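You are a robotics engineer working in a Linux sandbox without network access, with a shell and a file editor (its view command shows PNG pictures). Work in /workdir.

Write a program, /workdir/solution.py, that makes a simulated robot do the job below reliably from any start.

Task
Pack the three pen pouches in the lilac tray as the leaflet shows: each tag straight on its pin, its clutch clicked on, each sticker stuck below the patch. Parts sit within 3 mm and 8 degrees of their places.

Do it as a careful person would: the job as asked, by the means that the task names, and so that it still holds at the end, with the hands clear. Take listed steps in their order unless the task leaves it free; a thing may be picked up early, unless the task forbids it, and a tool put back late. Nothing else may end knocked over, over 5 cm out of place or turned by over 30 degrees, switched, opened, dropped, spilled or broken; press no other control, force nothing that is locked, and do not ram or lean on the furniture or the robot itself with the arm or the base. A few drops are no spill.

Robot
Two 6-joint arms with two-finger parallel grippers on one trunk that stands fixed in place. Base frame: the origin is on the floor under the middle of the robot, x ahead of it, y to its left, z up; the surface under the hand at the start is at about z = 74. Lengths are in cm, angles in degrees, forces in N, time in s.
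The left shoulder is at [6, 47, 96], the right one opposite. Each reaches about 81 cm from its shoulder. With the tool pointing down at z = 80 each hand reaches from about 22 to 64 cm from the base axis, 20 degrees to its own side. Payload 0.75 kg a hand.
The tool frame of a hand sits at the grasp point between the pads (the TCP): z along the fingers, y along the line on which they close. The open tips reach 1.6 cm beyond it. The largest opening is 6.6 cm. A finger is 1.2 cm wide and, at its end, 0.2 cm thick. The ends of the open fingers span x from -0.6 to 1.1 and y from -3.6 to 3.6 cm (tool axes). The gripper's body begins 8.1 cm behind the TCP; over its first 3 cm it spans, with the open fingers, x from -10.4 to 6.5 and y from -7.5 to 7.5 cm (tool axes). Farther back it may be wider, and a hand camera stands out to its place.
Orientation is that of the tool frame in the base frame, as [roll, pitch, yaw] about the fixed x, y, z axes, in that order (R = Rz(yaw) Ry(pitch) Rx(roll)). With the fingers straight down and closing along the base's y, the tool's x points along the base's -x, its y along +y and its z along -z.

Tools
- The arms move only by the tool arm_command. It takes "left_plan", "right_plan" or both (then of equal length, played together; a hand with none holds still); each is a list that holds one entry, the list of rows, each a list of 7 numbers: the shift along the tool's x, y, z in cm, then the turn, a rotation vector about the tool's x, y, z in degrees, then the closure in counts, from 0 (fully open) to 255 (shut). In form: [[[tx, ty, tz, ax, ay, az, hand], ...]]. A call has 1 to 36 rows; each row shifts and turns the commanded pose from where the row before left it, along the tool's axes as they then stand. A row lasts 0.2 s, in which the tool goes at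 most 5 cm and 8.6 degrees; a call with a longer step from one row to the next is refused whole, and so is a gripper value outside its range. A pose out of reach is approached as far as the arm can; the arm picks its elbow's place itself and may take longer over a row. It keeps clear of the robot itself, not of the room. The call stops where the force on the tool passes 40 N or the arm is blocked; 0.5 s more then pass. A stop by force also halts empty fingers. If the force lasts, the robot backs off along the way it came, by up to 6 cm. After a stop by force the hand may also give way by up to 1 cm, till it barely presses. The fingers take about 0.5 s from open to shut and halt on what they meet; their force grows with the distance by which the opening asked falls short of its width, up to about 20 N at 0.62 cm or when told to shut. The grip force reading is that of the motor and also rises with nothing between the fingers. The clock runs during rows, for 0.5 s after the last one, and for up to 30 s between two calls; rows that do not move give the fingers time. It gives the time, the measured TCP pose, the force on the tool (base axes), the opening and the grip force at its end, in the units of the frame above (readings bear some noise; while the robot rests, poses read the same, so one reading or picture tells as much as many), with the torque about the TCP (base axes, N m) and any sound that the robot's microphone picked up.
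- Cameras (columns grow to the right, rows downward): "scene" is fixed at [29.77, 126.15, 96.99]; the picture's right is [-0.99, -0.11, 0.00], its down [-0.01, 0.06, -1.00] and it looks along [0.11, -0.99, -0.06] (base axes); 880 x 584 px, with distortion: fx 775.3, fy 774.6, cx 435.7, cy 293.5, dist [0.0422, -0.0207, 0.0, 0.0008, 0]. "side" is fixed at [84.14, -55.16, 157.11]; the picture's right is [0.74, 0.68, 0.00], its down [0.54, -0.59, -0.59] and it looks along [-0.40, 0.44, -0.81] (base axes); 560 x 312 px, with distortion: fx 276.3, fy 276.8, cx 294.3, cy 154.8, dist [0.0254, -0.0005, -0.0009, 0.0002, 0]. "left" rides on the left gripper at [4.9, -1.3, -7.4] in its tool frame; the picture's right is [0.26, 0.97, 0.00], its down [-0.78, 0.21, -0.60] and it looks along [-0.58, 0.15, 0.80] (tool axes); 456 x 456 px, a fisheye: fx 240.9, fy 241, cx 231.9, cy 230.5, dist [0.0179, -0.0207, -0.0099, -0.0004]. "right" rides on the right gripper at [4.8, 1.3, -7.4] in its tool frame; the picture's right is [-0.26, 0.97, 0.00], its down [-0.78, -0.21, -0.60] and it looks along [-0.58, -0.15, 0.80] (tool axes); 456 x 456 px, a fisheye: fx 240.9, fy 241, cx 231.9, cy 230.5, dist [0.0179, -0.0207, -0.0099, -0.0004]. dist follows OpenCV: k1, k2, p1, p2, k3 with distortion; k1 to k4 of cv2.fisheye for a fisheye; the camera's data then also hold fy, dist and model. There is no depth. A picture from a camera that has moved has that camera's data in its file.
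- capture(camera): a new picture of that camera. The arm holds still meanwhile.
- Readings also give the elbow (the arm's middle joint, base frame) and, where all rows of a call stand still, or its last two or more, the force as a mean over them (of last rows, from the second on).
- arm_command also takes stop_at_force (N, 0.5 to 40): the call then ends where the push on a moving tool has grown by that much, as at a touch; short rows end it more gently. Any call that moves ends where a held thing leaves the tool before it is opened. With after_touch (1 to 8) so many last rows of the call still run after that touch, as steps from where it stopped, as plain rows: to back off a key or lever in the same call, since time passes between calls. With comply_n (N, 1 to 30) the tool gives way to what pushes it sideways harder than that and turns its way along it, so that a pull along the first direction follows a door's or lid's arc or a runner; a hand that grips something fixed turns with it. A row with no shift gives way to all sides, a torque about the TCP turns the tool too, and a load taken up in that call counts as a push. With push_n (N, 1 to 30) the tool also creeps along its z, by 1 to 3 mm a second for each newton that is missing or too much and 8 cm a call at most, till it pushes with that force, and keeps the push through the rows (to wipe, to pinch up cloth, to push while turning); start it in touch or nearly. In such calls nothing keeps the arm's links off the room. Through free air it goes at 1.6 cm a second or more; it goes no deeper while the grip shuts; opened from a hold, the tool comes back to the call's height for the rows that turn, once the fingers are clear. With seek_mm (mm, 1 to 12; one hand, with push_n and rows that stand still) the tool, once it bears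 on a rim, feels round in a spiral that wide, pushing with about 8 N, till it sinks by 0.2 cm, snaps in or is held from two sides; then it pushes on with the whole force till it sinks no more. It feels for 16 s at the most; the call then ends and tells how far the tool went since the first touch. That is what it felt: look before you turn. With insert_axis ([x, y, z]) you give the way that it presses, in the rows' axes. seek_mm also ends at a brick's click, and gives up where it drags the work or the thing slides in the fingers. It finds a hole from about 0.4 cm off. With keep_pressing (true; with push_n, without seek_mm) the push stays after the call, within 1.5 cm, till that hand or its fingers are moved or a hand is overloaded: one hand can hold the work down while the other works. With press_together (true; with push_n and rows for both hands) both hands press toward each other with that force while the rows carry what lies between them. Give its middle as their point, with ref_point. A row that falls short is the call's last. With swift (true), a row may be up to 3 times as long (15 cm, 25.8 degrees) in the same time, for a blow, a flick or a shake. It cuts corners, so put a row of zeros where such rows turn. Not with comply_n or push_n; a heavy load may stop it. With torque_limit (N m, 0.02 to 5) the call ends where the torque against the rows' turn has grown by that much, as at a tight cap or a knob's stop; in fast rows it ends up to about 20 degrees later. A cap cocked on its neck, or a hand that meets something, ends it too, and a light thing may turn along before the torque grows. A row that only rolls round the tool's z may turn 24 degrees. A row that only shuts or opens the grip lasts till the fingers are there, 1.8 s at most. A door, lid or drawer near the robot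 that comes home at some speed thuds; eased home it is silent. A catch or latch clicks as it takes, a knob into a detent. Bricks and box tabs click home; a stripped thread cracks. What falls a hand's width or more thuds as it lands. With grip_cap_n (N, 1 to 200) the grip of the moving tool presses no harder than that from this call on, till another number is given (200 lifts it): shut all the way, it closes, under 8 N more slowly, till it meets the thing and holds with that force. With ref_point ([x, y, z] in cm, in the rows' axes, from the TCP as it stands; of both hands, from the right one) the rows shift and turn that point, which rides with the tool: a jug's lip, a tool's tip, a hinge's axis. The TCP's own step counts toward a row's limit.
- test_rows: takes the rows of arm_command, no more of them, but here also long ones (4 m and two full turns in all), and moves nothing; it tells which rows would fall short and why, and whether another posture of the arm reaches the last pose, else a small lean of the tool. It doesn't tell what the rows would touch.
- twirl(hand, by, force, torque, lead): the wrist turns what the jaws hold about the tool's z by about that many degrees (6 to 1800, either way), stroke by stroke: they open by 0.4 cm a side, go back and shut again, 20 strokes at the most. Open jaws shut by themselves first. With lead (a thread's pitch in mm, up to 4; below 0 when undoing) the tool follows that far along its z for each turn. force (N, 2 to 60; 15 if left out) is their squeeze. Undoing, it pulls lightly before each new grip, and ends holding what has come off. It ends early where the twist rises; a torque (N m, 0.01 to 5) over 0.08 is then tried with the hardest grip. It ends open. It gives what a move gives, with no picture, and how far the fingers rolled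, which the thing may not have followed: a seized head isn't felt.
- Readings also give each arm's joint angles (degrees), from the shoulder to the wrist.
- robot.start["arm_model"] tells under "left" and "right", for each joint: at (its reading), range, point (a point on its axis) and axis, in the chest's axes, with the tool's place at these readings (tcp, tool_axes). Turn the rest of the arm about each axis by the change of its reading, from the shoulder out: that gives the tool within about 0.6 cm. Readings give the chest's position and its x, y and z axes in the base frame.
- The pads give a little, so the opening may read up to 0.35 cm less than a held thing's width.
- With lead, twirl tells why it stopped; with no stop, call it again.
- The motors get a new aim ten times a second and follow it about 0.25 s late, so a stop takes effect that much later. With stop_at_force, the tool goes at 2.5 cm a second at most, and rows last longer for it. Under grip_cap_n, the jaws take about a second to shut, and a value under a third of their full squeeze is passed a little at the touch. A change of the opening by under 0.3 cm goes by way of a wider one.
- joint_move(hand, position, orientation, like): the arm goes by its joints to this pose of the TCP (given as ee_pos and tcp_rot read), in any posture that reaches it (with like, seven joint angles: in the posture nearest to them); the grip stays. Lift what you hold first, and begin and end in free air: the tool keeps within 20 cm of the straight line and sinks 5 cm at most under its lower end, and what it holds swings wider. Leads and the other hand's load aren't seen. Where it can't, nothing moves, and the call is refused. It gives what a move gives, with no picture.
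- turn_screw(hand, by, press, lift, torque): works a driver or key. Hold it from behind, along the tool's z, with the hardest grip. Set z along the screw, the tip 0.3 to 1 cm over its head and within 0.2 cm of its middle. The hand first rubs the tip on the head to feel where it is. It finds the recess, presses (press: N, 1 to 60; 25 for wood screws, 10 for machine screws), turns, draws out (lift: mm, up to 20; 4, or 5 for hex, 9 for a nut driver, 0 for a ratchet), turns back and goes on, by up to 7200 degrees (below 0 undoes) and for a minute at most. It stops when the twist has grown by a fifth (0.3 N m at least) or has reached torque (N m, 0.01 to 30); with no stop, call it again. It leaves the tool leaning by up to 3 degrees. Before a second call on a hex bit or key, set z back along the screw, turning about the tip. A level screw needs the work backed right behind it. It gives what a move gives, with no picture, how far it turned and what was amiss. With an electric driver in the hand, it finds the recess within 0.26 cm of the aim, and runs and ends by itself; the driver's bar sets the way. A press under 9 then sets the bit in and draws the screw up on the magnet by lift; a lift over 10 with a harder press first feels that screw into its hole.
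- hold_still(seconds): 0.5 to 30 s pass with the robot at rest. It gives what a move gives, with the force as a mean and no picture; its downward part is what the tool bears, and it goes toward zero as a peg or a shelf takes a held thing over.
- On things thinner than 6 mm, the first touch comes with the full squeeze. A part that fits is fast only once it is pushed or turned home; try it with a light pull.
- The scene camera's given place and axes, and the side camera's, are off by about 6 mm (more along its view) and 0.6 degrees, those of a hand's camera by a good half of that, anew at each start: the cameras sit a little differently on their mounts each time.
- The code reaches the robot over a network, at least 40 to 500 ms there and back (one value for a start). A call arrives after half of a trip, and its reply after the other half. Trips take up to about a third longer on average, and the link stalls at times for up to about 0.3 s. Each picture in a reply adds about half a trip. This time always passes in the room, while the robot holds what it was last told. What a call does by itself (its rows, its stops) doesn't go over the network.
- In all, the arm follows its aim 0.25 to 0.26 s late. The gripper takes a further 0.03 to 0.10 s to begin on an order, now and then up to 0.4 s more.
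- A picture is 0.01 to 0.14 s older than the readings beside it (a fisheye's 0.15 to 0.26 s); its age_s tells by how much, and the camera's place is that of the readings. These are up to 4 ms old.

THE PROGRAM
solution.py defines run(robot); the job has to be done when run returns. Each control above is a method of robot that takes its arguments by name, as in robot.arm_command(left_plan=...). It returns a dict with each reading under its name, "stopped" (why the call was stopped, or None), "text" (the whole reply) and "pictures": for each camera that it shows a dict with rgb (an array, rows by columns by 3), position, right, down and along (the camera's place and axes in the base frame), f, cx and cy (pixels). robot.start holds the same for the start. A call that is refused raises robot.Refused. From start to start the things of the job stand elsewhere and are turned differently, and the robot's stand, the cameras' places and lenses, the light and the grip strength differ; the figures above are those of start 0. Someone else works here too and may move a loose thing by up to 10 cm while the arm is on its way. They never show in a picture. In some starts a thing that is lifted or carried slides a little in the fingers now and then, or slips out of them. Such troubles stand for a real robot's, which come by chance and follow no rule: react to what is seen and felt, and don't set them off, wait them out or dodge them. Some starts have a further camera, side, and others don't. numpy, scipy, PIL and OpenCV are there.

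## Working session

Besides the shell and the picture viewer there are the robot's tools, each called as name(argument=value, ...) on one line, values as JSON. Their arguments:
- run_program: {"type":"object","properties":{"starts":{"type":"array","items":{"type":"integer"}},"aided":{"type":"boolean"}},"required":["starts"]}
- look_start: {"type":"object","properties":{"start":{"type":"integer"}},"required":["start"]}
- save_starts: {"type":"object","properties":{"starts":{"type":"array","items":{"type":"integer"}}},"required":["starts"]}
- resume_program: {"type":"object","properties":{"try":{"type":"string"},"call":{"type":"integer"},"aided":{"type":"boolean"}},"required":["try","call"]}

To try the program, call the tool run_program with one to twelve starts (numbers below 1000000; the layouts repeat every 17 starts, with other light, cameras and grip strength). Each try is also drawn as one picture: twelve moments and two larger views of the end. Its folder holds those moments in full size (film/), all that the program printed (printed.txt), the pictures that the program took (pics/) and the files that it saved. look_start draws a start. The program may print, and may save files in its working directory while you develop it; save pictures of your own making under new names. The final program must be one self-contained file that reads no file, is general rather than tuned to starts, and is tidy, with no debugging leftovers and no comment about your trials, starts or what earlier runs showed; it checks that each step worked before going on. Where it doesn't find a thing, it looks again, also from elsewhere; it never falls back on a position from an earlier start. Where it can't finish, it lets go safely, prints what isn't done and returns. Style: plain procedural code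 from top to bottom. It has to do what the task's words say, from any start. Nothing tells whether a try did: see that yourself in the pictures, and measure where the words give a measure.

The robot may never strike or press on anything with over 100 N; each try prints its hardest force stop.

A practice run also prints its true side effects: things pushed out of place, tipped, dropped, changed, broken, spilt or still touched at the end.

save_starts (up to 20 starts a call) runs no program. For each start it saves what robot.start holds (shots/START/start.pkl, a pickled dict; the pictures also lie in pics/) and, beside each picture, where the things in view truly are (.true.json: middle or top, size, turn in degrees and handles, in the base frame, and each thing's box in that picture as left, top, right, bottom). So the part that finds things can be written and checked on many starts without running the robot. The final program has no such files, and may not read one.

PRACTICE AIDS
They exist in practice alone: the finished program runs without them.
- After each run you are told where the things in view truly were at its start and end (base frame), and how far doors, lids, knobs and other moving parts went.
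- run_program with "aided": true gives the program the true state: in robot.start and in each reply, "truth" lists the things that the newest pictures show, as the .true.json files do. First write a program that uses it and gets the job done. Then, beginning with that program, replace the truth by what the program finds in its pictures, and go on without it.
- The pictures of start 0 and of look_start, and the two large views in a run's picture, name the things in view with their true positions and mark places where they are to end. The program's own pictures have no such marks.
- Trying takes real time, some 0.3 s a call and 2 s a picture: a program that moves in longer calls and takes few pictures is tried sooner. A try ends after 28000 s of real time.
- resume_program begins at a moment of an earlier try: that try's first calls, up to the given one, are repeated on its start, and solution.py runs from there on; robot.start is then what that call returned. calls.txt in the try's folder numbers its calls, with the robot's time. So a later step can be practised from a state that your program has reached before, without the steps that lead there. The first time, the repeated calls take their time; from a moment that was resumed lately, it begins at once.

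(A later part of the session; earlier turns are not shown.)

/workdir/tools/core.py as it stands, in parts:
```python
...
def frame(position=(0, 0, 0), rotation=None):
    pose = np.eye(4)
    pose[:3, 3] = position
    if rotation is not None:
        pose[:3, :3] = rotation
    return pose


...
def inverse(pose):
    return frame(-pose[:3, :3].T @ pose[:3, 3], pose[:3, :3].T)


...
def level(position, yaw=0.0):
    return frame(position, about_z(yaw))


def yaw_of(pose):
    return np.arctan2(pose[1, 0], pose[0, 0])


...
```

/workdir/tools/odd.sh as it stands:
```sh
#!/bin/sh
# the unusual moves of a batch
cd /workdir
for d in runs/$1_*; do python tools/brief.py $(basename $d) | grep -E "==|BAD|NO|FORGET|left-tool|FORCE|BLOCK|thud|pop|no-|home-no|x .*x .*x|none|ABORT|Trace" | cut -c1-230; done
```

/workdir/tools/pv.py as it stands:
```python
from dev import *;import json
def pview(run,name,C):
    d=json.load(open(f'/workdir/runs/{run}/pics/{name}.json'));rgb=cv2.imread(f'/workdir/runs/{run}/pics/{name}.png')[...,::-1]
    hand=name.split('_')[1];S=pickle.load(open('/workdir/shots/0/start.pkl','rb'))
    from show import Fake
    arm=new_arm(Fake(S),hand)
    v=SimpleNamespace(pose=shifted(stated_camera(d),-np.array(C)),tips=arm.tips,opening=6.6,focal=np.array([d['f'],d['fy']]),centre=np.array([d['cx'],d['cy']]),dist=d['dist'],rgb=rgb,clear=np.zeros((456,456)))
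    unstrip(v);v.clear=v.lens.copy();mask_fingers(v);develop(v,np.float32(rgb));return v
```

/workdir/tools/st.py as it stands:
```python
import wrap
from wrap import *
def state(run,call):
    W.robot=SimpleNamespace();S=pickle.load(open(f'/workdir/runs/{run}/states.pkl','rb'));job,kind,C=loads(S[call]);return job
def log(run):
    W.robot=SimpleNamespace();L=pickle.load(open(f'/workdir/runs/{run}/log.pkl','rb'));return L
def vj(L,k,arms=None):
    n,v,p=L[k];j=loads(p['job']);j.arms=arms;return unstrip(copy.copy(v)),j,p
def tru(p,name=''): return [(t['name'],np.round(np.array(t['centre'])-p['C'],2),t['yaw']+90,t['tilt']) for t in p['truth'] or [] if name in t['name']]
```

run_program(starts=[1013,1014,1015,1016,1017,1018,1019,1020,1021,1022,1023,1024], aided=true)

```text
start 1013: the program ran to its end; ended at 1343 s after 554 calls; force stops 0; side effects: none; picture: runs/064_start1013/film.png
truly, at the start (base frame, cm): black pen pouch middle [52.2, 19.4, 76.1], turned -95.0 degrees; small hang tag middle [35.9, -46.5, 76.2], turned -87.0 degrees; domed sticker middle [35.9, -61.1, 76.3], turned -90.0 degrees; blue pen pouch middle [30.7, -4.8, 77.0], turned -55.0 degrees; small hang tag middle [42.5, -46.5, 76.2], turned -94.0 degrees; domed sticker middle [42.5, -61.1, 76.3], turned -90.0 degrees; red pen pouch middle [50.2, 0.8, 77.0], turned 117.0 degrees; small hang tag middle [49.1, -46.5, 76.2], turned -88.0 degrees; domed sticker middle [49.1, -61.1, 76.3], turned -90.0 degrees; pin clutch middle [27.9, -26.3, 74.6], turned 157.0 degrees; pin clutch middle [55.5, -56.4, 74.6], turned 23.0 degrees; pin clutch middle [41.8, -69.6, 74.6], turned -98.0 degrees; lilac packing tray middle [43.3, -27.5, 75.7], turned -90.0 degrees; green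 work board middle [42.5, -27.5, 75.0], turned -90.0 degrees; black cord spool middle [47.0, 0.0, 54.8], turned -90.0 degrees
truly, at the end (base frame, cm): black pen pouch middle [43.6, -19.3, 77.4], turned -90.0 degrees; small hang tag middle [48.5, -27.3, 78.6], turned -90.0 degrees; domed sticker middle [38.3, -35.2, 78.6], turned -90.0 degrees; blue pen pouch middle [43.6, -27.4, 77.4], turned -90.0 degrees; small hang tag middle [48.5, -19.2, 78.6], turned -93.0 degrees; domed sticker middle [38.4, -27.3, 78.6], turned -90.0 degrees; red pen pouch middle [43.4, -35.4, 77.4], turned -89.0 degrees; small hang tag middle [48.3, -35.3, 78.6], turned -88.0 degrees; domed sticker middle [38.6, -19.2, 78.7], turned -90.0 degrees; pin clutch middle [49.8, -19.3, 79.3], turned 158.0 degrees; pin clutch middle [49.8, -27.3, 79.3], turned 68.0 degrees; pin clutch middle [49.7, -35.3, 79.3], turned -107.0 degrees; green work board middle [42.5, -27.5, 75.0], turned -90.0 degrees; lilac packing tray middle [43.4, -27.4, 75.7], turned -90.0 degrees
calls 554 views 85 real 892 cpu 40 home 12

start 1014: the program ran to its end; ended at 1422 s after 589 calls; force stops 0; side effects: none; picture: runs/064_start1014/film.png
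truly, at the start (base frame, cm): black pen pouch middle [52.1, 24.0, 77.0], turned -88.0 degrees; small hang tag middle [45.9, -21.5, 76.2], turned -87.0 degrees; domed sticker middle [45.9, -36.1, 76.3], turned -90.0 degrees; blue pen pouch middle [52.5, 15.5, 77.0], turned -91.0 degrees; small hang tag middle [52.5, -21.5, 76.2], turned -94.0 degrees; domed sticker middle [52.5, -36.1, 76.3], turned -90.0 degrees; red pen pouch middle [44.6, 32.6, 77.0], turned 80.0 degrees; small hang tag middle [59.1, -21.5, 76.2], turned -88.0 degrees; domed sticker middle [59.1, -36.1, 76.3], turned -90.0 degrees; pin clutch middle [54.4, -45.4, 74.6], turned -69.0 degrees; pin clutch middle [36.3, -6.8, 74.6], turned 44.0 degrees; pin clutch middle [68.2, -31.4, 74.6], turned -132.0 degrees; lilac packing tray middle [53.3, -2.5, 75.7], turned -90.0 degrees; green work board middle [52.5, -2.5, 75.0], turned -90.0 degrees
truly, at the end (base frame, cm): black pen pouch middle [53.4, 5.6, 77.4], turned -90.0 degrees; small hang tag middle [58.5, -10.6, 78.6], turned -87.0 degrees; domed sticker middle [48.5, -10.2, 78.6], turned -93.0 degrees; blue pen pouch middle [53.5, -2.6, 77.4], turned -90.0 degrees; small hang tag middle [58.3, 5.6, 78.6], turned -92.0 degrees; domed sticker middle [48.3, -2.6, 78.6], turned -90.0 degrees; red pen pouch middle [53.5, -10.4, 77.4], turned -91.0 degrees; small hang tag middle [58.4, -2.6, 78.6], turned -90.0 degrees; domed sticker middle [48.3, 5.6, 78.6], turned -90.0 degrees; pin clutch middle [59.8, -10.5, 79.3], turned -40.0 degrees; pin clutch middle [59.7, 5.6, 79.3], turned 59.0 degrees; pin clutch middle [59.8, -2.6, 79.3], turned -71.0 degrees
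truly, parts that move: brown mailer front wall turns from 90 (shut) to 0 (open) degrees: 0 at the start, 0 to 0 on the way, 0 at the end; brown mailer right front ear turns from 90 (shut) to 0 (open) degrees: -0 at the start, -0 to -0 on the way, -0 at the end
calls 589 views 83 real 958 cpu 42 home 12

start 1015: the program ran to its end; ended at 1220 s after 543 calls; force stops 0; side effects: none; picture: runs/064_start1015/film.png
truly, at the start (base frame, cm): black pen pouch middle [33.7, 22.7, 77.0], turned -57.0 degrees; small hang tag middle [35.9, -26.5, 76.2], turned -87.0 degrees; domed sticker middle [35.9, -41.1, 76.3], turned -90.0 degrees; blue pen pouch middle [42.5, 10.5, 77.0], turned -91.0 degrees; small hang tag middle [42.5, -26.5, 76.2], turned -94.0 degrees; domed sticker middle [42.5, -41.1, 76.3], turned -90.0 degrees; red pen pouch middle [52.3, 26.0, 77.0], turned -90.0 degrees; small hang tag middle [49.1, -26.5, 76.2], turned -88.0 degrees; domed sticker middle [49.1, -41.1, 76.3], turned -90.0 degrees; pin clutch middle [57.5, -13.5, 74.6], turned -37.0 degrees; pin clutch middle [31.0, -41.1, 75.5], turned 140.0 degrees; pin clutch middle [55.5, -32.0, 74.7], turned 77.0 degrees; lilac packing tray middle [43.3, -7.5, 75.7], turned -90.0 degrees; green work board middle [42.5, -7.5, 75.0], turned -90.0 degrees
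truly, at the end (base frame, cm): black pen pouch middle [43.6, 0.6, 77.4], turned -91.0 degrees; small hang tag middle [48.5, -15.5, 78.6], turned -93.0 degrees; domed sticker middle [38.3, -15.6, 78.6], turned -92.0 degrees; blue pen pouch middle [43.5, -7.3, 77.4], turned -90.0 degrees; small hang tag middle [48.4, 0.5, 78.6], turned -90.0 degrees; domed sticker middle [38.3, -7.2, 78.6], turned -91.0 degrees; red pen pouch middle [43.5, -15.5, 77.4], turned -90.0 degrees; small hang tag middle [48.4, -7.4, 78.6], turned -89.0 degrees; domed sticker middle [38.4, 0.6, 78.6], turned -91.0 degrees; pin clutch middle [49.8, 0.5, 79.3], turned -72.0 degrees; pin clutch middle [49.8, -7.3, 79.3], turned -70.0 degrees; pin clutch middle [49.8, -15.6, 79.3], turned 54.0 degrees
truly, parts that move: brown mailer left front ear turns from 90 (shut) to 0 (open) degrees: -0 at the start, -0 to -0 on the way, -0 at the end
calls 543 views 88 real 884 cpu 40 home 12

start 1016: the program ran to its end; ended at 1296 s after 598 calls; force stops 0; side effects: none; picture: runs/064_start1016/film.png
truly, at the start (base frame, cm): black pen pouch middle [42.1, 19.0, 77.0], turned -88.0 degrees; small hang tag middle [35.9, -26.5, 76.2], turned -87.0 degrees; domed sticker middle [35.9, -41.1, 76.3], turned -90.0 degrees; blue pen pouch middle [53.1, 10.9, 77.0], turned 83.0 degrees; small hang tag middle [42.5, -26.5, 76.2], turned -94.0 degrees; domed sticker middle [42.5, -41.1, 76.3], turned -90.0 degrees; red pen pouch middle [50.9, 28.9, 77.0], turned 112.0 degrees; small hang tag middle [49.1, -26.5, 76.2], turned -88.0 degrees; domed sticker middle [49.1, -41.1, 76.3], turned -90.0 degrees; pin clutch middle [55.4, -36.2, 74.6], turned -115.0 degrees; pin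 clutch middle [58.0, -42.7, 74.6], turned -86.0 degrees; pin clutch middle [57.9, -25.4, 74.6], turned 162.0 degrees; lilac packing tray middle [43.3, -7.5, 75.7], turned -90.0 degrees; green work board middle [42.5, -7.5, 75.0], turned -90.0 degrees
truly, at the end (base frame, cm): black pen pouch middle [43.6, 0.7, 77.4], turned -90.0 degrees; small hang tag middle [48.3, -15.6, 78.6], turned -89.0 degrees; domed sticker middle [38.3, -15.4, 78.6], turned -91.0 degrees; blue pen pouch middle [43.3, -7.3, 77.4], turned -90.0 degrees; small hang tag middle [48.5, 0.7, 78.6], turned -91.0 degrees; domed sticker middle [38.2, -7.3, 78.6], turned -90.0 degrees; red pen pouch middle [43.4, -15.4, 77.4], turned -91.0 degrees; small hang tag middle [48.3, -7.4, 78.6], turned -87.0 degrees; domed sticker middle [38.4, 0.6, 78.6], turned -90.0 degrees; pin clutch middle [49.7, -15.5, 79.3], turned -71.0 degrees; pin clutch middle [49.8, 0.6, 79.3], turned -41.0 degrees; pin clutch middle [49.6, -7.3, 79.3], turned -167.0 degrees
calls 598 views 85 real 924 cpu 37 home 12

start 1017: the program ran to its end; ended at 1097 s after 473 calls; force stops 0; side effects: none; picture: runs/064_start1017/film.png
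truly, at the start (base frame, cm): black pen pouch middle [44.0, 15.1, 77.0], turned -85.0 degrees; small hang tag middle [40.9, -31.5, 76.2], turned -87.0 degrees; domed sticker middle [40.9, -46.1, 76.3], turned -90.0 degrees; blue pen pouch middle [51.2, 5.0, 77.0], turned -85.0 degrees; small hang tag middle [47.5, -31.5, 76.2], turned -94.0 degrees; domed sticker middle [47.5, -46.1, 76.3], turned -90.0 degrees; red pen pouch middle [48.7, 27.3, 76.9], turned 59.0 degrees; small hang tag middle [54.1, -31.5, 76.2], turned -88.0 degrees; domed sticker middle [54.1, -46.1, 76.3], turned -90.0 degrees; pin clutch middle [29.1, -40.4, 74.6], turned 136.0 degrees; pin clutch middle [62.2, -23.9, 74.6], turned 171.0 degrees; pin clutch middle [60.4, -19.3, 74.6], turned -127.0 degrees; lilac packing tray middle [48.3, -12.5, 75.7], turned -90.0 degrees; green work board middle [47.5, -12.5, 75.0], turned -90.0 degrees
truly, at the end (base frame, cm): black pen pouch middle [48.6, -4.4, 77.4], turned -91.0 degrees; small hang tag middle [53.3, -20.4, 78.6], turned -89.0 degrees; domed sticker middle [43.4, -12.5, 78.6], turned -89.0 degrees; blue pen pouch middle [48.6, -12.4, 77.4], turned -89.0 degrees; small hang tag middle [53.5, -4.7, 78.6], turned -87.0 degrees; domed sticker middle [43.6, -4.4, 78.6], turned -90.0 degrees; red pen pouch middle [48.4, -20.4, 77.4], turned -90.0 degrees; small hang tag middle [53.5, -12.3, 78.6], turned -89.0 degrees; domed sticker middle [43.3, -20.4, 78.6], turned -90.0 degrees; pin clutch middle [54.7, -20.4, 79.3], turned 77.0 degrees; pin clutch middle [54.8, -4.5, 79.3], turned -175.0 degrees; pin clutch middle [54.8, -12.4, 79.3], turned -81.0 degrees
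calls 473 views 77 real 781 cpu 35 home 12

start 1018: the program ran to its end; ended at 1256 s after 524 calls; force stops 0; side effects: none; picture: runs/064_start1018/film.png
truly, at the start (base frame, cm): black pen pouch middle [36.8, 32.8, 76.1], turned 65.0 degrees; small hang tag middle [35.9, -31.5, 76.2], turned -87.0 degrees; domed sticker middle [35.9, -46.1, 76.3], turned -90.0 degrees; blue pen pouch middle [44.6, 7.4, 77.0], turned -92.0 degrees; small hang tag middle [42.5, -31.5, 76.2], turned -94.0 degrees; domed sticker middle [42.5, -46.1, 76.3], turned -90.0 degrees; red pen pouch middle [49.2, 19.5, 77.0], turned 81.0 degrees; small hang tag middle [49.1, -31.5, 76.2], turned -88.0 degrees; domed sticker middle [49.1, -46.1, 76.3], turned -90.0 degrees; pin clutch middle [57.3, -41.7, 74.6], turned -97.0 degrees; pin clutch middle [52.0, -38.9, 75.5], turned 124.0 degrees; pin clutch middle [60.0, -31.7, 74.6], turned -132.0 degrees; lilac packing tray middle [43.3, -12.5, 75.7], turned -90.0 degrees; green work board middle [42.5, -12.5, 75.0], turned -90.0 degrees
truly, at the end (base frame, cm): black pen pouch middle [43.3, -4.4, 77.4], turned -90.0 degrees; small hang tag middle [48.4, -20.5, 78.6], turned -85.0 degrees; domed sticker middle [38.2, -20.4, 78.6], turned -90.0 degrees; blue pen pouch middle [43.4, -12.3, 77.4], turned -90.0 degrees; small hang tag middle [48.3, -4.5, 78.6], turned -84.0 degrees; domed sticker middle [38.3, -4.4, 78.6], turned -90.0 degrees; red pen pouch middle [43.4, -20.4, 77.4], turned -90.0 degrees; small hang tag middle [48.3, -12.3, 78.6], turned -87.0 degrees; domed sticker middle [38.2, -12.3, 78.6], turned -90.0 degrees; pin clutch middle [49.6, -12.3, 79.3], turned -53.0 degrees; pin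 clutch middle [49.6, -4.4, 79.3], turned 180.0 degrees; pin clutch middle [49.7, -20.4, 79.3], turned -86.0 degrees
calls 524 views 83 real 852 cpu 44 home 12

start 1019: the program ran to its end; ended at 1093 s after 524 calls; force stops 0; side effects: none; picture: runs/064_start1019/film.png
truly, at the start (base frame, cm): black pen pouch middle [36.1, 18.1, 77.0], turned -174.0 degrees; small hang tag middle [35.9, -31.5, 76.2], turned -87.0 degrees; domed sticker middle [35.9, -46.1, 76.3], turned -90.0 degrees; blue pen pouch middle [42.5, 5.5, 77.0], turned -91.0 degrees; small hang tag middle [42.5, -31.5, 76.2], turned -94.0 degrees; domed sticker middle [42.5, -46.1, 76.3], turned -90.0 degrees; red pen pouch middle [47.4, 28.1, 76.8], turned -12.0 degrees; small hang tag middle [49.1, -31.5, 76.2], turned -88.0 degrees; domed sticker middle [49.1, -46.1, 76.3], turned -90.0 degrees; pin clutch middle [58.1, -17.5, 74.6], turned -150.0 degrees; pin clutch middle [31.1, -57.0, 74.6], turned -156.0 degrees; pin clutch middle [51.0, -26.9, 75.5], turned -92.0 degrees; lilac packing tray middle [43.3, -12.5, 75.7], turned -90.0 degrees; green work board middle [42.5, -12.5, 75.0], turned -90.0 degrees; black cord spool middle [47.0, 15.0, 54.8], turned -90.0 degrees
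truly, at the end (base frame, cm): black pen pouch middle [43.6, -4.3, 77.4], turned -90.0 degrees; small hang tag middle [48.5, -20.4, 78.6], turned -86.0 degrees; domed sticker middle [38.5, -20.3, 78.6], turned -90.0 degrees; blue pen pouch middle [43.5, -12.4, 77.4], turned -90.0 degrees; small hang tag middle [48.5, -4.4, 78.6], turned -88.0 degrees; domed sticker middle [38.3, -4.3, 78.7], turned -90.0 degrees; red pen pouch middle [43.6, -20.3, 77.4], turned -90.0 degrees; small hang tag middle [48.4, -12.6, 78.6], turned -85.0 degrees; domed sticker middle [38.3, -12.6, 78.6], turned -95.0 degrees; pin clutch middle [49.7, -12.5, 79.3], turned -105.0 degrees; pin clutch middle [49.8, -20.3, 79.3], turned 158.0 degrees; pin clutch middle [49.8, -4.3, 79.3], turned -123.0 degrees; green work board middle [42.5, -12.5, 75.0], turned -90.0 degrees; lilac packing tray middle [43.4, -12.5, 75.7], turned -90.0 degrees
calls 524 views 83 real 804 cpu 38 home 12

start 1020: the program ran to its end; ended at 1039 s after 464 calls; force stops 0; side effects: none; picture: runs/064_start1020/film.png
truly, at the start (base frame, cm): black pen pouch middle [42.1, 14.0, 77.0], turned -88.0 degrees; small hang tag middle [35.9, -31.5, 76.2], turned -87.0 degrees; domed sticker middle [35.9, -46.1, 76.3], turned -90.0 degrees; blue pen pouch middle [42.5, 5.5, 77.0], turned -91.0 degrees; small hang tag middle [42.5, -31.5, 76.2], turned -94.0 degrees; domed sticker middle [42.5, -46.1, 76.3], turned -90.0 degrees; red pen pouch middle [47.0, 30.0, 76.1], turned -83.0 degrees; small hang tag middle [49.1, -31.5, 76.2], turned -88.0 degrees; domed sticker middle [49.1, -46.1, 76.3], turned -90.0 degrees; pin clutch middle [45.8, -39.8, 75.5], turned 151.0 degrees; pin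 clutch middle [31.9, -47.5, 75.5], turned 129.0 degrees; pin clutch middle [59.0, -52.6, 74.6], turned -105.0 degrees; lilac packing tray middle [43.3, -12.5, 75.7], turned -90.0 degrees; green work board middle [42.5, -12.5, 75.0], turned -90.0 degrees; tagging leaflet middle [76.0, -7.2, 87.3], turned -101.0 degrees
truly, at the end (base frame, cm): black pen pouch middle [43.5, -4.3, 77.4], turned -90.0 degrees; small hang tag middle [48.4, -12.3, 78.6], turned -89.0 degrees; domed sticker middle [38.1, -20.4, 78.6], turned -91.0 degrees; blue pen pouch middle [43.5, -12.4, 77.4], turned -89.0 degrees; small hang tag middle [48.5, -4.4, 78.6], turned -89.0 degrees; domed sticker middle [38.3, -12.5, 78.6], turned -89.0 degrees; red pen pouch middle [43.4, -20.4, 77.4], turned -91.0 degrees; small hang tag middle [48.3, -20.4, 78.6], turned -92.0 degrees; domed sticker middle [38.2, -4.2, 78.6], turned -90.0 degrees; pin clutch middle [49.7, -12.3, 79.3], turned -178.0 degrees; pin clutch middle [49.6, -20.5, 79.3], turned 144.0 degrees; pin clutch middle [49.8, -4.3, 79.3], turned -60.0 degrees; green work board middle [42.5, -12.5, 75.0], turned -90.0 degrees; lilac packing tray middle [43.4, -12.4, 75.7], turned -90.0 degrees
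truly, parts that move: brown mailer left front ear turns from 90 (shut) to 0 (open) degrees: -0 at the start, -0 to -0 on the way, -0 at the end
calls 464 views 76 real 736 cpu 36 home 12

start 1021: the program ran to its end; ended at 1309 s after 587 calls; force stops 0; side effects: none; picture: runs/064_start1021/film.png
truly, at the start (base frame, cm): black pen pouch middle [51.7, 15.5, 77.0], turned -107.0 degrees; small hang tag middle [40.9, -31.5, 76.2], turned -87.0 degrees; domed sticker middle [40.9, -46.1, 76.3], turned -90.0 degrees; blue pen pouch middle [47.5, 5.5, 77.0], turned -91.0 degrees; small hang tag middle [47.5, -31.5, 76.2], turned -94.0 degrees; domed sticker middle [47.5, -46.1, 76.3], turned -90.0 degrees; red pen pouch middle [48.4, 28.1, 76.8], turned 67.0 degrees; small hang tag middle [54.1, -31.5, 76.2], turned -88.0 degrees; domed sticker middle [54.1, -46.1, 76.3], turned -90.0 degrees; pin clutch middle [31.5, -35.4, 74.6], turned 151.0 degrees; pin clutch middle [69.4, -32.6, 74.6], turned -175.0 degrees; pin clutch middle [33.7, -17.0, 74.6], turned 4.0 degrees; lilac packing tray middle [48.3, -12.5, 75.7], turned -90.0 degrees; green work board middle [47.5, -12.5, 75.0], turned -90.0 degrees
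truly, at the end (base frame, cm): black pen pouch middle [48.6, -4.4, 77.4], turned -90.0 degrees; small hang tag middle [53.4, -20.4, 78.6], turned -89.0 degrees; domed sticker middle [43.3, -20.5, 78.6], turned -90.0 degrees; blue pen pouch middle [48.5, -12.4, 77.4], turned -89.0 degrees; small hang tag middle [53.5, -4.3, 78.6], turned -91.0 degrees; domed sticker middle [43.4, -12.4, 78.6], turned -88.0 degrees; red pen pouch middle [48.5, -20.4, 77.4], turned -90.0 degrees; small hang tag middle [53.5, -12.3, 78.6], turned -94.0 degrees; domed sticker middle [43.4, -4.4, 78.6], turned -90.0 degrees; pin clutch middle [54.7, -20.3, 79.3], turned 167.0 degrees; pin clutch middle [54.8, -4.3, 79.3], turned -145.0 degrees; pin clutch middle [54.8, -12.3, 79.3], turned 34.0 degrees
calls 587 views 85 real 959 cpu 38 home 12

start 1022: the program ran to its end; ended at 1600 s after 625 calls; force stops 0; side effects: none; picture: runs/064_start1022/film.png
truly, at the start (base frame, cm): black pen pouch middle [42.0, 28.5, 77.0], turned 94.0 degrees; small hang tag middle [45.9, -16.5, 76.2], turned -87.0 degrees; domed sticker middle [45.9, -31.1, 76.3], turned -90.0 degrees; blue pen pouch middle [64.9, 27.9, 76.9], turned -78.0 degrees; small hang tag middle [52.5, -16.5, 76.2], turned -94.0 degrees; domed sticker middle [52.5, -31.1, 76.3], turned -90.0 degrees; red pen pouch middle [51.1, 45.1, 76.1], turned -84.0 degrees; small hang tag middle [59.1, -16.5, 76.2], turned -88.0 degrees; domed sticker middle [59.1, -31.1, 76.3], turned -90.0 degrees; pin clutch middle [46.0, -40.8, 74.6], turned 0.0 degrees; pin clutch middle [34.7, -7.5, 74.6], turned 30.0 degrees; pin clutch middle [62.8, -22.6, 75.5], turned -77.0 degrees; lilac packing tray middle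 [53.3, 2.5, 75.7], turned -90.0 degrees; green work board middle [52.5, 2.5, 75.0], turned -90.0 degrees
truly, at the end (base frame, cm): black pen pouch middle [53.5, 10.4, 77.4], turned -90.0 degrees; small hang tag middle [58.6, -5.5, 78.6], turned -90.0 degrees; domed sticker middle [48.5, -5.7, 78.6], turned -89.0 degrees; blue pen pouch middle [53.7, 2.3, 77.4], turned -90.0 degrees; small hang tag middle [58.4, 10.4, 78.6], turned -92.0 degrees; domed sticker middle [48.4, 2.2, 78.6], turned -90.0 degrees; red pen pouch middle [53.7, -5.6, 77.4], turned -89.0 degrees; small hang tag middle [58.6, 2.2, 78.6], turned -88.0 degrees; domed sticker middle [48.4, 10.4, 78.6], turned -91.0 degrees; pin clutch middle [59.9, -5.5, 79.3], turned 118.0 degrees; pin clutch middle [59.8, 10.4, 79.3], turned 45.0 degrees; pin clutch middle [59.9, 2.3, 79.3], turned -32.0 degrees
calls 625 views 87 real 1021 cpu 36 home 12

start 1023: the program ran to its end; ended at 1191 s after 501 calls; force stops 0; side effects: none; picture: runs/064_start1023/film.png
truly, at the start (base frame, cm): black pen pouch middle [47.1, 24.0, 77.0], turned -88.0 degrees; small hang tag middle [40.9, -21.5, 76.2], turned -87.0 degrees; domed sticker middle [40.9, -36.1, 76.3], turned -90.0 degrees; blue pen pouch middle [47.5, 15.5, 77.0], turned -91.0 degrees; small hang tag middle [47.5, -21.5, 76.2], turned -94.0 degrees; domed sticker middle [47.5, -36.1, 76.3], turned -90.0 degrees; red pen pouch middle [40.0, 35.4, 77.0], turned 101.0 degrees; small hang tag middle [54.1, -21.5, 76.2], turned -88.0 degrees; domed sticker middle [54.1, -36.1, 76.3], turned -90.0 degrees; pin clutch middle [32.5, 11.2, 74.6], turned -103.0 degrees; pin clutch middle [35.7, -26.0, 75.5], turned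 54.0 degrees; pin clutch middle [53.6, -48.6, 74.6], turned 34.0 degrees; lilac packing tray middle [48.3, -2.5, 75.7], turned -90.0 degrees; green work board middle [47.5, -2.5, 75.0], turned -90.0 degrees
truly, at the end (base frame, cm): black pen pouch middle [48.4, 5.6, 77.4], turned -90.0 degrees; small hang tag middle [53.4, -10.2, 78.6], turned -92.0 degrees; domed sticker middle [43.4, -10.5, 78.6], turned -89.0 degrees; blue pen pouch middle [48.4, -2.4, 77.4], turned -90.0 degrees; small hang tag middle [53.3, -2.5, 78.6], turned -87.0 degrees; domed sticker middle [43.4, -2.4, 78.6], turned -92.0 degrees; red pen pouch middle [48.5, -10.4, 77.4], turned -89.0 degrees; small hang tag middle [53.4, 5.6, 78.6], turned -90.0 degrees; domed sticker middle [43.3, 5.4, 78.6], turned -89.0 degrees; pin clutch middle [54.7, 5.6, 79.3], turned -131.0 degrees; pin clutch middle [54.7, -10.3, 79.3], turned 59.0 degrees; pin clutch middle [54.6, -2.4, 79.3], turned 123.0 degrees
calls 501 views 77 real 848 cpu 34 home 12

start 1024: the program ran to its end; ended at 1468 s after 632 calls; force stops 0; side effects: none; picture: runs/064_start1024/film.png
truly, at the start (base frame, cm): black pen pouch middle [49.5, 26.7, 77.0], turned 89.0 degrees; small hang tag middle [45.9, -21.5, 76.2], turned -87.0 degrees; domed sticker middle [45.9, -36.1, 76.3], turned -90.0 degrees; blue pen pouch middle [52.5, 15.5, 77.0], turned -91.0 degrees; small hang tag middle [52.5, -21.5, 76.2], turned -94.0 degrees; domed sticker middle [52.5, -36.1, 76.3], turned -90.0 degrees; red pen pouch middle [58.0, 35.5, 77.0], turned 96.0 degrees; small hang tag middle [59.1, -21.5, 76.2], turned -88.0 degrees; domed sticker middle [59.1, -36.1, 76.3], turned -90.0 degrees; pin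 clutch middle [37.0, -36.5, 74.6], turned -52.0 degrees; pin clutch middle [67.0, -16.3, 74.6], turned -14.0 degrees; green work board middle [52.5, -2.5, 75.0], turned -90.0 degrees; lilac packing tray middle [53.3, -2.5, 75.7], turned -90.0 degrees
truly, at the end (base frame, cm): black pen pouch middle [53.4, 5.6, 77.4], turned -90.0 degrees; small hang tag middle [58.5, -10.4, 78.6], turned -89.0 degrees; domed sticker middle [48.4, -10.6, 78.6], turned -89.0 degrees; blue pen pouch middle [53.4, -2.3, 77.4], turned -90.0 degrees; small hang tag middle [58.3, 5.5, 78.6], turned -91.0 degrees; domed sticker middle [48.3, -2.2, 78.6], turned -90.0 degrees; red pen pouch middle [53.5, -10.4, 77.4], turned -90.0 degrees; small hang tag middle [58.4, -2.2, 78.6], turned -90.0 degrees; domed sticker middle [48.3, 5.8, 78.6], turned -90.0 degrees; pin clutch middle [59.7, -2.2, 79.3], turned -125.0 degrees; pin clutch middle [59.6, 5.5, 79.3], turned -15.0 degrees; pin clutch middle [59.8, -10.4, 79.3], turned -165.0 degrees
calls 632 views 91 real 970 cpu 43 home 12
```

```bash
cd /workdir; sh tools/odd.sh 064; ls runs/064_start1014; cat tools/judge2.py | head -60
```

```text
== 064_start1013
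236 clutch r (-1,-42,-1) y-0p0>black y45p0 SEEN-NO PICK-NO 2.68
379 sticker r (5,-33,-0) y-0p5>black y-0p5 BAD(.07,.25,-.08 y2 t0)
== 064_start1014
128 pouch l (-0,18,1) y-2p40>blue y-0p40 SEEN-NO PICK-NO 6.61
131 pouch l (-1,18,1) y-1p0>stage y180p0 SEEN-NO PICK-NO 6.61
== 064_start1015
260 clutch r (12,-24,-1) y-0p10>blue y45p10 SEEN-NO PICK-NO 2.69
284 clutch r (12,-24,-1) y-12p10>stage y-0p10 SEEN-NO PICK-NO 2.74
286 clutch r (12,-24,-1) y-12p10>stage y90p10 PICK-NO 2.73
296 clutch r (12,-24,-1) y-12p40>stage y-0p-30 SEEN-NO PICK-NO 2.73
== 064_start1016
288 clutch r (14,-35,-1) y-0p20>black y45p20 x x home-no x x x !snap@392
== 064_start1017
== 064_start1018
128 pouch r (-0,20,1) y30p20>blue y-0p20 FORGET SEEN-NO PICK-NO 6.6 [search 135: 3]
== 064_start1019
430 sticker r (-7,-33,-0) y-0p5>red y1p5 BAD(.02,.33,-.09 y-3 t0)
== 064_start1020
== 064_start1021
== 064_start1022
418 sticker r (-0,-33,-0) y30p25>blue y29p25 BAD(-.23,.18,-.12 y0 t0)
560 review  ok(.16,.05,-.21 y-2 t0) ok(.03,-.13,-.04 y2 t0) ok(.02,.04,-.06 y-2 t0) ok(-.01,.00,-.12 y-0 t0) BAD(.27,.08,-.25 y1 t0) ok(.00,-.11,-.14 y-0 t0)
== 064_start1023
== 064_start1024
129 pouch l (-0,18,1) y-1p40>blue y-0p40 SEEN-NO PICK-NO 6.56
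413 clutch r (-4,-39,-1) y60p20>red y46p20 PICK-NO 2.7
calls.txt
film
film.png
log.pkl
pics
printed.txt
replies.pkl
solution.py
states.pkl
trace.txt
"""End state of unaided runs, measured in their last close pictures: worst offsets (mm) and turns (deg)."""
from pv import *
import sys,glob,os
CEN={0:(43.3,-12.5),15:(43.3,-12.5),16:(43.3,-12.5),1:(48.3,-12.5),14:(48.3,-12.5),2:(53.3,2.5),3:(48.3,-2.5),8:(48.3,-2.5),4:(53.3,-2.5),11:(53.3,-2.5),5:(43.3,2.5),6:(48.3,-17.5),7:(43.3,-7.5),12:(43.3,-7.5),13:(43.3,-7.5),9:(43.3,-17.5),10:(43.3,-27.5)}
def one(d):
    run=os.path.basename(d);C=(*CEN[int(run.split('start')[1])%17],76.5)
    names=sorted(os.path.basename(f)[:-4] for f in glob.glob(d+'/pics/*.png') if 'left' in f or 'right' in f)[-9:];out={}
    for name in names:
        v=pview(run,name,C);best=None
        for rx,ry in product((0,-4,4),repeat=2):
            w=altered(v,pose=frame(v.pose[:3,3],about_x(rx*DEG)@about_y(ry*DEG)@v.pose[:3,:3]));g=search_tray(w,ORIGIN,5)
            f=None if g is None else fit_tray(w,g)
            if f and (best is None or f.good.sum()>best[0]): best=(f.good.sum(),inverse(f.pose)@w.pose)
            if best and (rx,ry)==(0,0): break
        if not best: continue
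        v.pose=best[1];job=SimpleNamespace(tray=np.eye(4))
        for c in POCKETS:
            G=goal_of(job,POUCH,c);P=fit_patch(v,G)
            if P is None or np.linalg.norm(P[:3,3]-v.pose[:3,3])>19: continue
            m=inverse(G)@P;out.setdefault(('pouch',c),[]).append((*m[:2,3],yaw_of(m)/DEG));P=settled(P)
            w=altered(v,clear=v.clear.copy());mask_out(w,apply(P@MOUNTS['clutch'],CLUTCH_HULL))
            for k in DISCS:
                T=k.see(job,w,P@MOUNTS[k.name])
                if T is not None: m=inverse(P@MOUNTS[k.name])@T;out.setdefault((k.name,c),[]).append((*m[:2,3],yaw_of(m)/DEG))
    s=run
    for k in('pouch','tag','sticker'):
        r=[np.median(out[k,c][-3:],0) for c in POCKETS if (k,c) in out]
        s+=f" | {k} n{len(r)}"+(f" {max(np.hypot(*x[:2]) for x in r)*10:.1f}mm {max(abs(x[2]) for x in r):.0f}deg" if r else '')
    return s+' | printed: '+(open(d+'/printed.txt').read().strip()[:200] or '-')
if __name__=='__main__':
    from multiprocessing import Pool
    with Pool(4) as p:
        for s in p.map(one,sorted(sum((glob.glob('/workdir/runs/'+a+'_*') for a in sys.argv[1:]),[]))): print(s)
```

```bash
cd /workdir/tools && cat > judge3.py <<'E'
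"""End state of aided runs from the last truth: offsets (mm) and turns (deg)."""
from st import *
import glob,os,sys
A={'pouch':[],'tag':[],'sticker':[]}
for d in sorted(sum((glob.glob('/workdir/runs/'+a+'_*') for a in sys.argv[1:]),[])):
    run=os.path.basename(d);L=log(run);T={}
    for n,v,p in L[-12:]:
        if not p.get('truth'): continue
        cur=tru(p)
        for name in {t[0] for t in cur}:
            c=[t for t in cur if t[0]==name]
            if len(c)>=(3 if any(k in name for k in('tag','sticker','clutch')) else 1): T[name]=c
    P=lambda t:level(t[1],t[2]*DEG)
    tray=P(T['lilac packing tray'][0]);s=run;w={k:[] for k in A}
    for c in POCKETS:
        pouch=P(T[c+' pen pouch'][0]);m=inverse(tray@frame((0,POCKETS[c],0)))@pouch;w['pouch'].append((*m[:2,3],yaw_of(m)/DEG))
        for k,name in(('tag','small hang tag'),('sticker','domed sticker')):
            m=min((inverse(pouch@MOUNTS[k])@P(t) for t in T[name]),key=lambda m:np.hypot(*m[:2,3]));w[k].append((*m[:2,3],yaw_of(m)/DEG))
    for k in A:
        r=np.array(w[k]);s+=f' | {k} {np.hypot(*r[:,:2].T).max()*10:.1f}mm {np.abs(r[:,2]).max():.0f}deg'
        A[k]+=[x for x in w[k] if np.hypot(*x[:2])<1]
    print(s)
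for k in A:
    r=np.array(A[k]);print(k,len(r),'mean',r.mean(0),'sd',r.std(0),'dist pct',np.percentile(np.hypot(*r[:,:2].T)*10,[50,90,97,100]),'turn',np.percentile(np.abs(r[:,2]),[50,90,97,100]))
E
python judge3.py 061 063 064; python - <<'E'
from st import *
L=log('064_start1014');print([t for t in L[-1][2]['truth'] if 'sticker' in t['name']][0])
E
```

```text
061_start231 | pouch 2.2mm 0deg | tag 0.8mm 2deg | sticker 2.0mm 1deg
061_start232 | pouch 2.0mm 1deg | tag 2.2mm 5deg | sticker 1.4mm 2deg
061_start235 | pouch 2.0mm 1deg | tag 1.4mm 5deg | sticker 2.1mm 2deg
061_start240 | pouch 2.2mm 1deg | tag 1.3mm 2deg | sticker 1.4mm 1deg
061_start242 | pouch 2.2mm 0deg | tag 1.0mm 4deg | sticker 3.2mm 1deg
061_start249 | pouch 2.2mm 1deg | tag 1.6mm 1deg | sticker 2.1mm 1deg
061_start257 | pouch 2.2mm 1deg | tag 1.3mm 4deg | sticker 2.0mm 1deg
061_start259 | pouch 1.0mm 1deg | tag 1.2mm 5deg | sticker 1.0mm 1deg
063_start1001 | pouch 379.8mm 155deg | tag 428.1mm 151deg | sticker 356.9mm 156deg
063_start1002 | pouch 1.4mm 1deg | tag 1.2mm 2deg | sticker 1.4mm 1deg
063_start1003 | pouch 2.2mm 1deg | tag 1.3mm 4deg | sticker 2.2mm 2deg
063_start1004 | pouch 1.4mm 1deg | tag 1.2mm 5deg | sticker 2.1mm 1deg
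063_start1005 | pouch 2.2mm 1deg | tag 1.0mm 3deg | sticker 2.2mm 1deg
063_start1006 | pouch 1.4mm 1deg | tag 0.8mm 5deg | sticker 2.2mm 3deg
063_start1007 | pouch 2.2mm 0deg | tag 1.3mm 4deg | sticker 2.2mm 3deg
063_start1008 | pouch 2.2mm 0deg | tag 1.3mm 3deg | sticker 2.0mm 2deg
063_start1009 | pouch 2.2mm 0deg | tag 1.0mm 1deg | sticker 1.4mm 6deg
063_start1010 | pouch 2.2mm 0deg | tag 1.3mm 5deg | sticker 1.4mm 1deg
063_start1011 | pouch 2.2mm 1deg | tag 1.3mm 4deg | sticker 1.1mm 1deg
063_start1012 | pouch 2.2mm 0deg | tag 1.0mm 0deg | sticker 1.4mm 1deg
064_start1013 | pouch 2.2mm 1deg | tag 1.0mm 3deg | sticker 2.9mm 1deg
064_start1014 | pouch 1.4mm 1deg | tag 1.4mm 4deg | sticker 1.5mm 2deg
064_start1015 | pouch 2.0mm 1deg | tag 1.2mm 3deg | sticker 1.4mm 2deg
064_start1016 | pouch 2.2mm 1deg | tag 1.3mm 3deg | sticker 1.4mm 0deg
064_start1017 | pouch 2.2mm 1deg | tag 2.1mm 4deg | sticker 1.3mm 1deg
064_start1018 | pouch 2.0mm 0deg | tag 1.3mm 6deg | sticker 1.0mm 0deg
064_start1019 | pouch 2.8mm 0deg | tag 2.0mm 5deg | sticker 2.2mm 5deg
064_start1020 | pouch 1.4mm 1deg | tag 1.3mm 1deg | sticker 2.2mm 0deg
064_start1021 | pouch 2.2mm 1deg | tag 1.0mm 5deg | sticker 1.4mm 1deg
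064_start1022 | pouch 2.2mm 1deg | tag 1.0mm 2deg | sticker 2.2mm 1deg
064_start1023 | pouch 2.2mm 1deg | tag 1.2mm 3deg | sticker 2.0mm 2deg
064_start1024 | pouch 2.0mm 0deg | tag 1.3mm 1deg | sticker 2.0mm 1deg
pouch 94 mean [ 0.1   0.04 -0.06] sd [0.08 0.1  0.52] dist pct [1.41 2.24 2.24 2.83] turn [0. 1. 1. 1.]
tag 95 mean [ 0.02 -0.04  1.36] sd [0.05 0.07 2.33] dist pct [1.02 1.28 1.64 2.15] turn [2.  4.6 5.  6. ]
sticker 95 mean [-0.04 -0.01 -0.26] sd [0.09 0.1  1.18] dist pct [1.11 2.22 2.24 3.16] turn [0. 2. 3. 6.]
{'name': 'domed sticker', 'centre': [48.5, -10.2, 78.6], 'size': [3.4, 3.4, 0.3], 'yaw': -93.0, 'tilt': 0, 'foot_top_z': [78.5, 78.8]}
```

```bash
cd /workdir && python tools/brief.py 064_start1015 064_start1016 | grep -i "clutch\|=="; awk '$1>=256 && $1<=330' runs/064_start1015/trace.txt | cut -c1-170; awk '$1>=286 && $1<=395' runs/064_start1016/trace.txt | cut -c1-170
```

```text
== 064_start1015
235 clutch r (14,-6,-1) y75p20>black y44p20 !snap@258
260 clutch r (12,-24,-1) y-0p10>blue y45p10 SEEN-NO PICK-NO 2.69
262 clutch r (-12,-33,-0) y-0p-10>blue y150p-10 !snap@282
284 clutch r (12,-24,-1) y-12p10>stage y-0p10 SEEN-NO PICK-NO 2.74
286 clutch r (12,-24,-1) y-12p10>stage y90p10 PICK-NO 2.73
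296 clutch r (12,-24,-1) y-12p40>stage y-0p-30 SEEN-NO PICK-NO 2.73
298 clutch r (12,-24,-1) y-12p30>stage y-0p10
323 clutch r (-0,-25,-0) y0p-30>stage y-90p40
345 clutch r (4,-25,-0) y15p10>red y46p10 !snap@373
== 064_start1016
288 clutch r (14,-35,-1) y-0p20>black y45p20 x x home-no x x x !snap@392
394 clutch r (14,-17,-1) y15p20>blue y45p20 !snap@420
422 clutch r (12,-28,-1) y-0p10>red y45p10 !snap@446
258   !!  snap ['lower', 'click_on', 'slide']
258  lowered True [0.05 0.03 0.04] [-4.46 -4.2   4.97]
260 MOVE clutch right 1 (12.12,-24.49,-1.80 y0 t0) y-0p10 > blue y45p10
262  seen v51 False (12.20,-24.47,-1.75 y157 t90) T(12.2,-24.5,-1.8 y167 t86)
262  picked None 2.69
262 MOVE clutch right 2 (-12.27,-33.52,-0.90 y0 t0) y-0p-10 > blue y150p-10
264  seen v52 True (-12.27,-33.59,-0.96 y0 t0) T(-12.3,-33.6,-1.0 y-130 t0)
266  home True [-0.08  0.1   0.07] 1c drag 3.5
268  reached True [-0.04  0.09  0.17] F -0.3
270  picked (-0.01,0.00,-0.13 y0 t0) 1.43
272  held v53 (0.04,0.00,0.00 y-0 t0) (-0.25,-0.50,5.80 y150 t1) T(-0.3,-0.5,5.8 y20 t3)
272  patch (-0.10,0.03,2.06 y-0 t0)
274  home True [-0.04  0.04  0.26] 1c drag 3.1
282   !!  snap ['lower', 'click_on', 'slide']
282  lowered True [ 0.06  0.04 -0.  ] [1.28 2.1  6.91]
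284 MOVE clutch right 13 (12.20,-24.47,-1.75 y157 t90) y-12p10 > (-0.70,-25.00,-0.85 y0 t90) y-0p10
286  seen v54 False (12.01,-24.41,-1.75 y160 t90) T(12.2,-24.5,-1.8 y167 t86)
286  picked None 2.74
286 MOVE clutch right 14 (12.01,-24.41,-1.75 y-20 t90) y-12p10 > (4.30,-25.00,-0.85 y27 t90) y90p10
288  seen v55 True (12.01,-24.42,-1.76 y174 t90) T(12.2,-24.5,-1.8 y167 t86)
292  home True [-0.02  0.06  0.03] 3c drag 3.4
294  reached False [0.03 0.07 0.43] F 5.4
296  picked None 2.73
296 MOVE clutch right 13 (12.01,-24.42,-1.76 y-6 t90) y-12p40 > (-0.70,-25.00,-0.73 y-0 t20) y-0p-30
298  seen v56 False (12.22,-24.45,-1.74 y-162 t90) T(12.2,-24.5,-1.8 y167 t86)
298  picked None 2.73
298 MOVE clutch right 14 (12.22,-24.45,-1.74 y-162 t90) y-12p30 > (-0.70,-25.00,-0.74 y180 t110) y-0p10
300  seen v57 True (12.21,-24.48,-1.75 y-1 t90) T(12.2,-24.5,-1.8 y167 t86)
306  home True [0.03 0.13 0.27] 5c drag 3.9
310  reached True [0.08 0.09 0.14] F 4.9
312  picked (0.02,0.00,-0.14 y0 t0) 1.39
314  held v58 (-0.12,0.01,-0.01 y-0 t0) (1.19,-25.06,3.30 y-179 t110) T(1.2,-25.1,3.3 y-171 t108)
317  home True [-0.09  0.1   0.1 ] 2c drag 4.0
321  lowered True [-0.11  0.03  0.1 ] [1.49 0.81 3.86]
323 MOVE clutch right 7 (-0.70,-25.00,-0.85 y-0 t90) y0p-30 > (4.30,-25.00,-0.73 y-90 t20) y-90p40
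325  seen v59 True (-1.12,-25.77,-0.85 y-16 t89) T(-1.1,-25.7,-0.9 y179 t88)
329  home True [-0.12 -0.    0.21] 3c drag 3.8
288  patch (-0.14,-7.88,2.04 y-0 t0)
288  CHECK v51 tag red True (0.04,-0.06,-0.04 y1 t0) T(4.8,-8.0,2.1 y1 t0)
288 MOVE review none
288 MOVE clutch right 1 (14.63,-35.12,-1.80 y0 t0) y-0p20 > black y45p20
291  seen v52 True (14.61,-35.20,-1.84 y0 t0) T(14.7,-35.2,-1.9 y4 t0)
295  home True [ 0.12  0.07 -0.1 ] 3c drag 3.5
297  reached True [ 0.13  0.09 -0.01] F 0.2
299  picked (-0.14,0.00,0.02 y0 t0) 1.45
301  held v53 (0.14,-0.03,-0.11 y0 t0) (4.33,6.04,4.89 y45 t0) T(4.3,6.0,4.9 y48 t1)
301  patch (0.06,7.99,2.04 y0 t0)
305  home True [0.02 0.02 0.05] 3c drag 3.7
310  lowered False [0.14 0.09 0.77] [-7.27 -8.01  6.94]
313  held v54 (-0.01,0.00,0.01 y0 t0) (4.06,5.96,5.15 y45 t0) T(4.0,5.9,5.2 y48 t1)
313  patch (0.03,7.96,2.04 y-0 t0)
324  home True [-0.07  0.09  0.06] 10c drag 3.8
330  lowered False [0.05 0.2  0.78] [1.77 2.92 6.55]
333  held v55 (-0.03,-0.00,0.03 y0 t0) (4.21,5.91,5.40 y45 t0) T(4.2,5.9,5.4 y48 t1)
333  patch (0.18,8.02,2.06 y0 t0)
345  home False [0.18 0.11 0.01] 11c drag 3.6
345  lowered False [0.26 0.17 1.41] [1.58 2.18 3.63]
348  held v56 (0.01,0.00,-0.01 y0 t0) (4.04,6.03,5.00 y45 t0) T(4.0,6.0,5.0 y49 t0)
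348  patch (0.17,8.03,2.04 y0 t0)
354  home True [-0.06  0.08  0.25] 5c drag 3.2
360  lowered False [-0.08  0.    0.83] [-4.11 -3.    6.09]
363  held v57 (-0.02,0.00,0.01 y0 t0) (4.24,6.02,5.05 y45 t0) T(4.2,6.0,5.1 y49 t1)
363  patch (0.18,8.09,2.05 y0 t0)
370  home True [ 0.02  0.01 -0.2 ] 6c drag 3.1
375  lowered False [0.29 0.23 0.83] [-11.48 -11.94   6.88]
378  held v58 (0.10,0.03,-0.11 y-0 t0) (3.81,5.94,4.57 y45 t1) T(3.7,5.8,4.7 y49 t0)
378  patch (0.17,8.05,2.03 y-0 t0)
383  home True [0.04 0.02 0.27] 4c drag 3.2
392   !!  snap ['lower', 'click_on', 'slide']
392  lowered True [ 0.07  0.09 -0.06] [-4.55 -4.94  5.69]
394 MOVE clutch right 0 (14.58,-17.94,-1.80 y15 t0) y15p20 > blue y45p20
```

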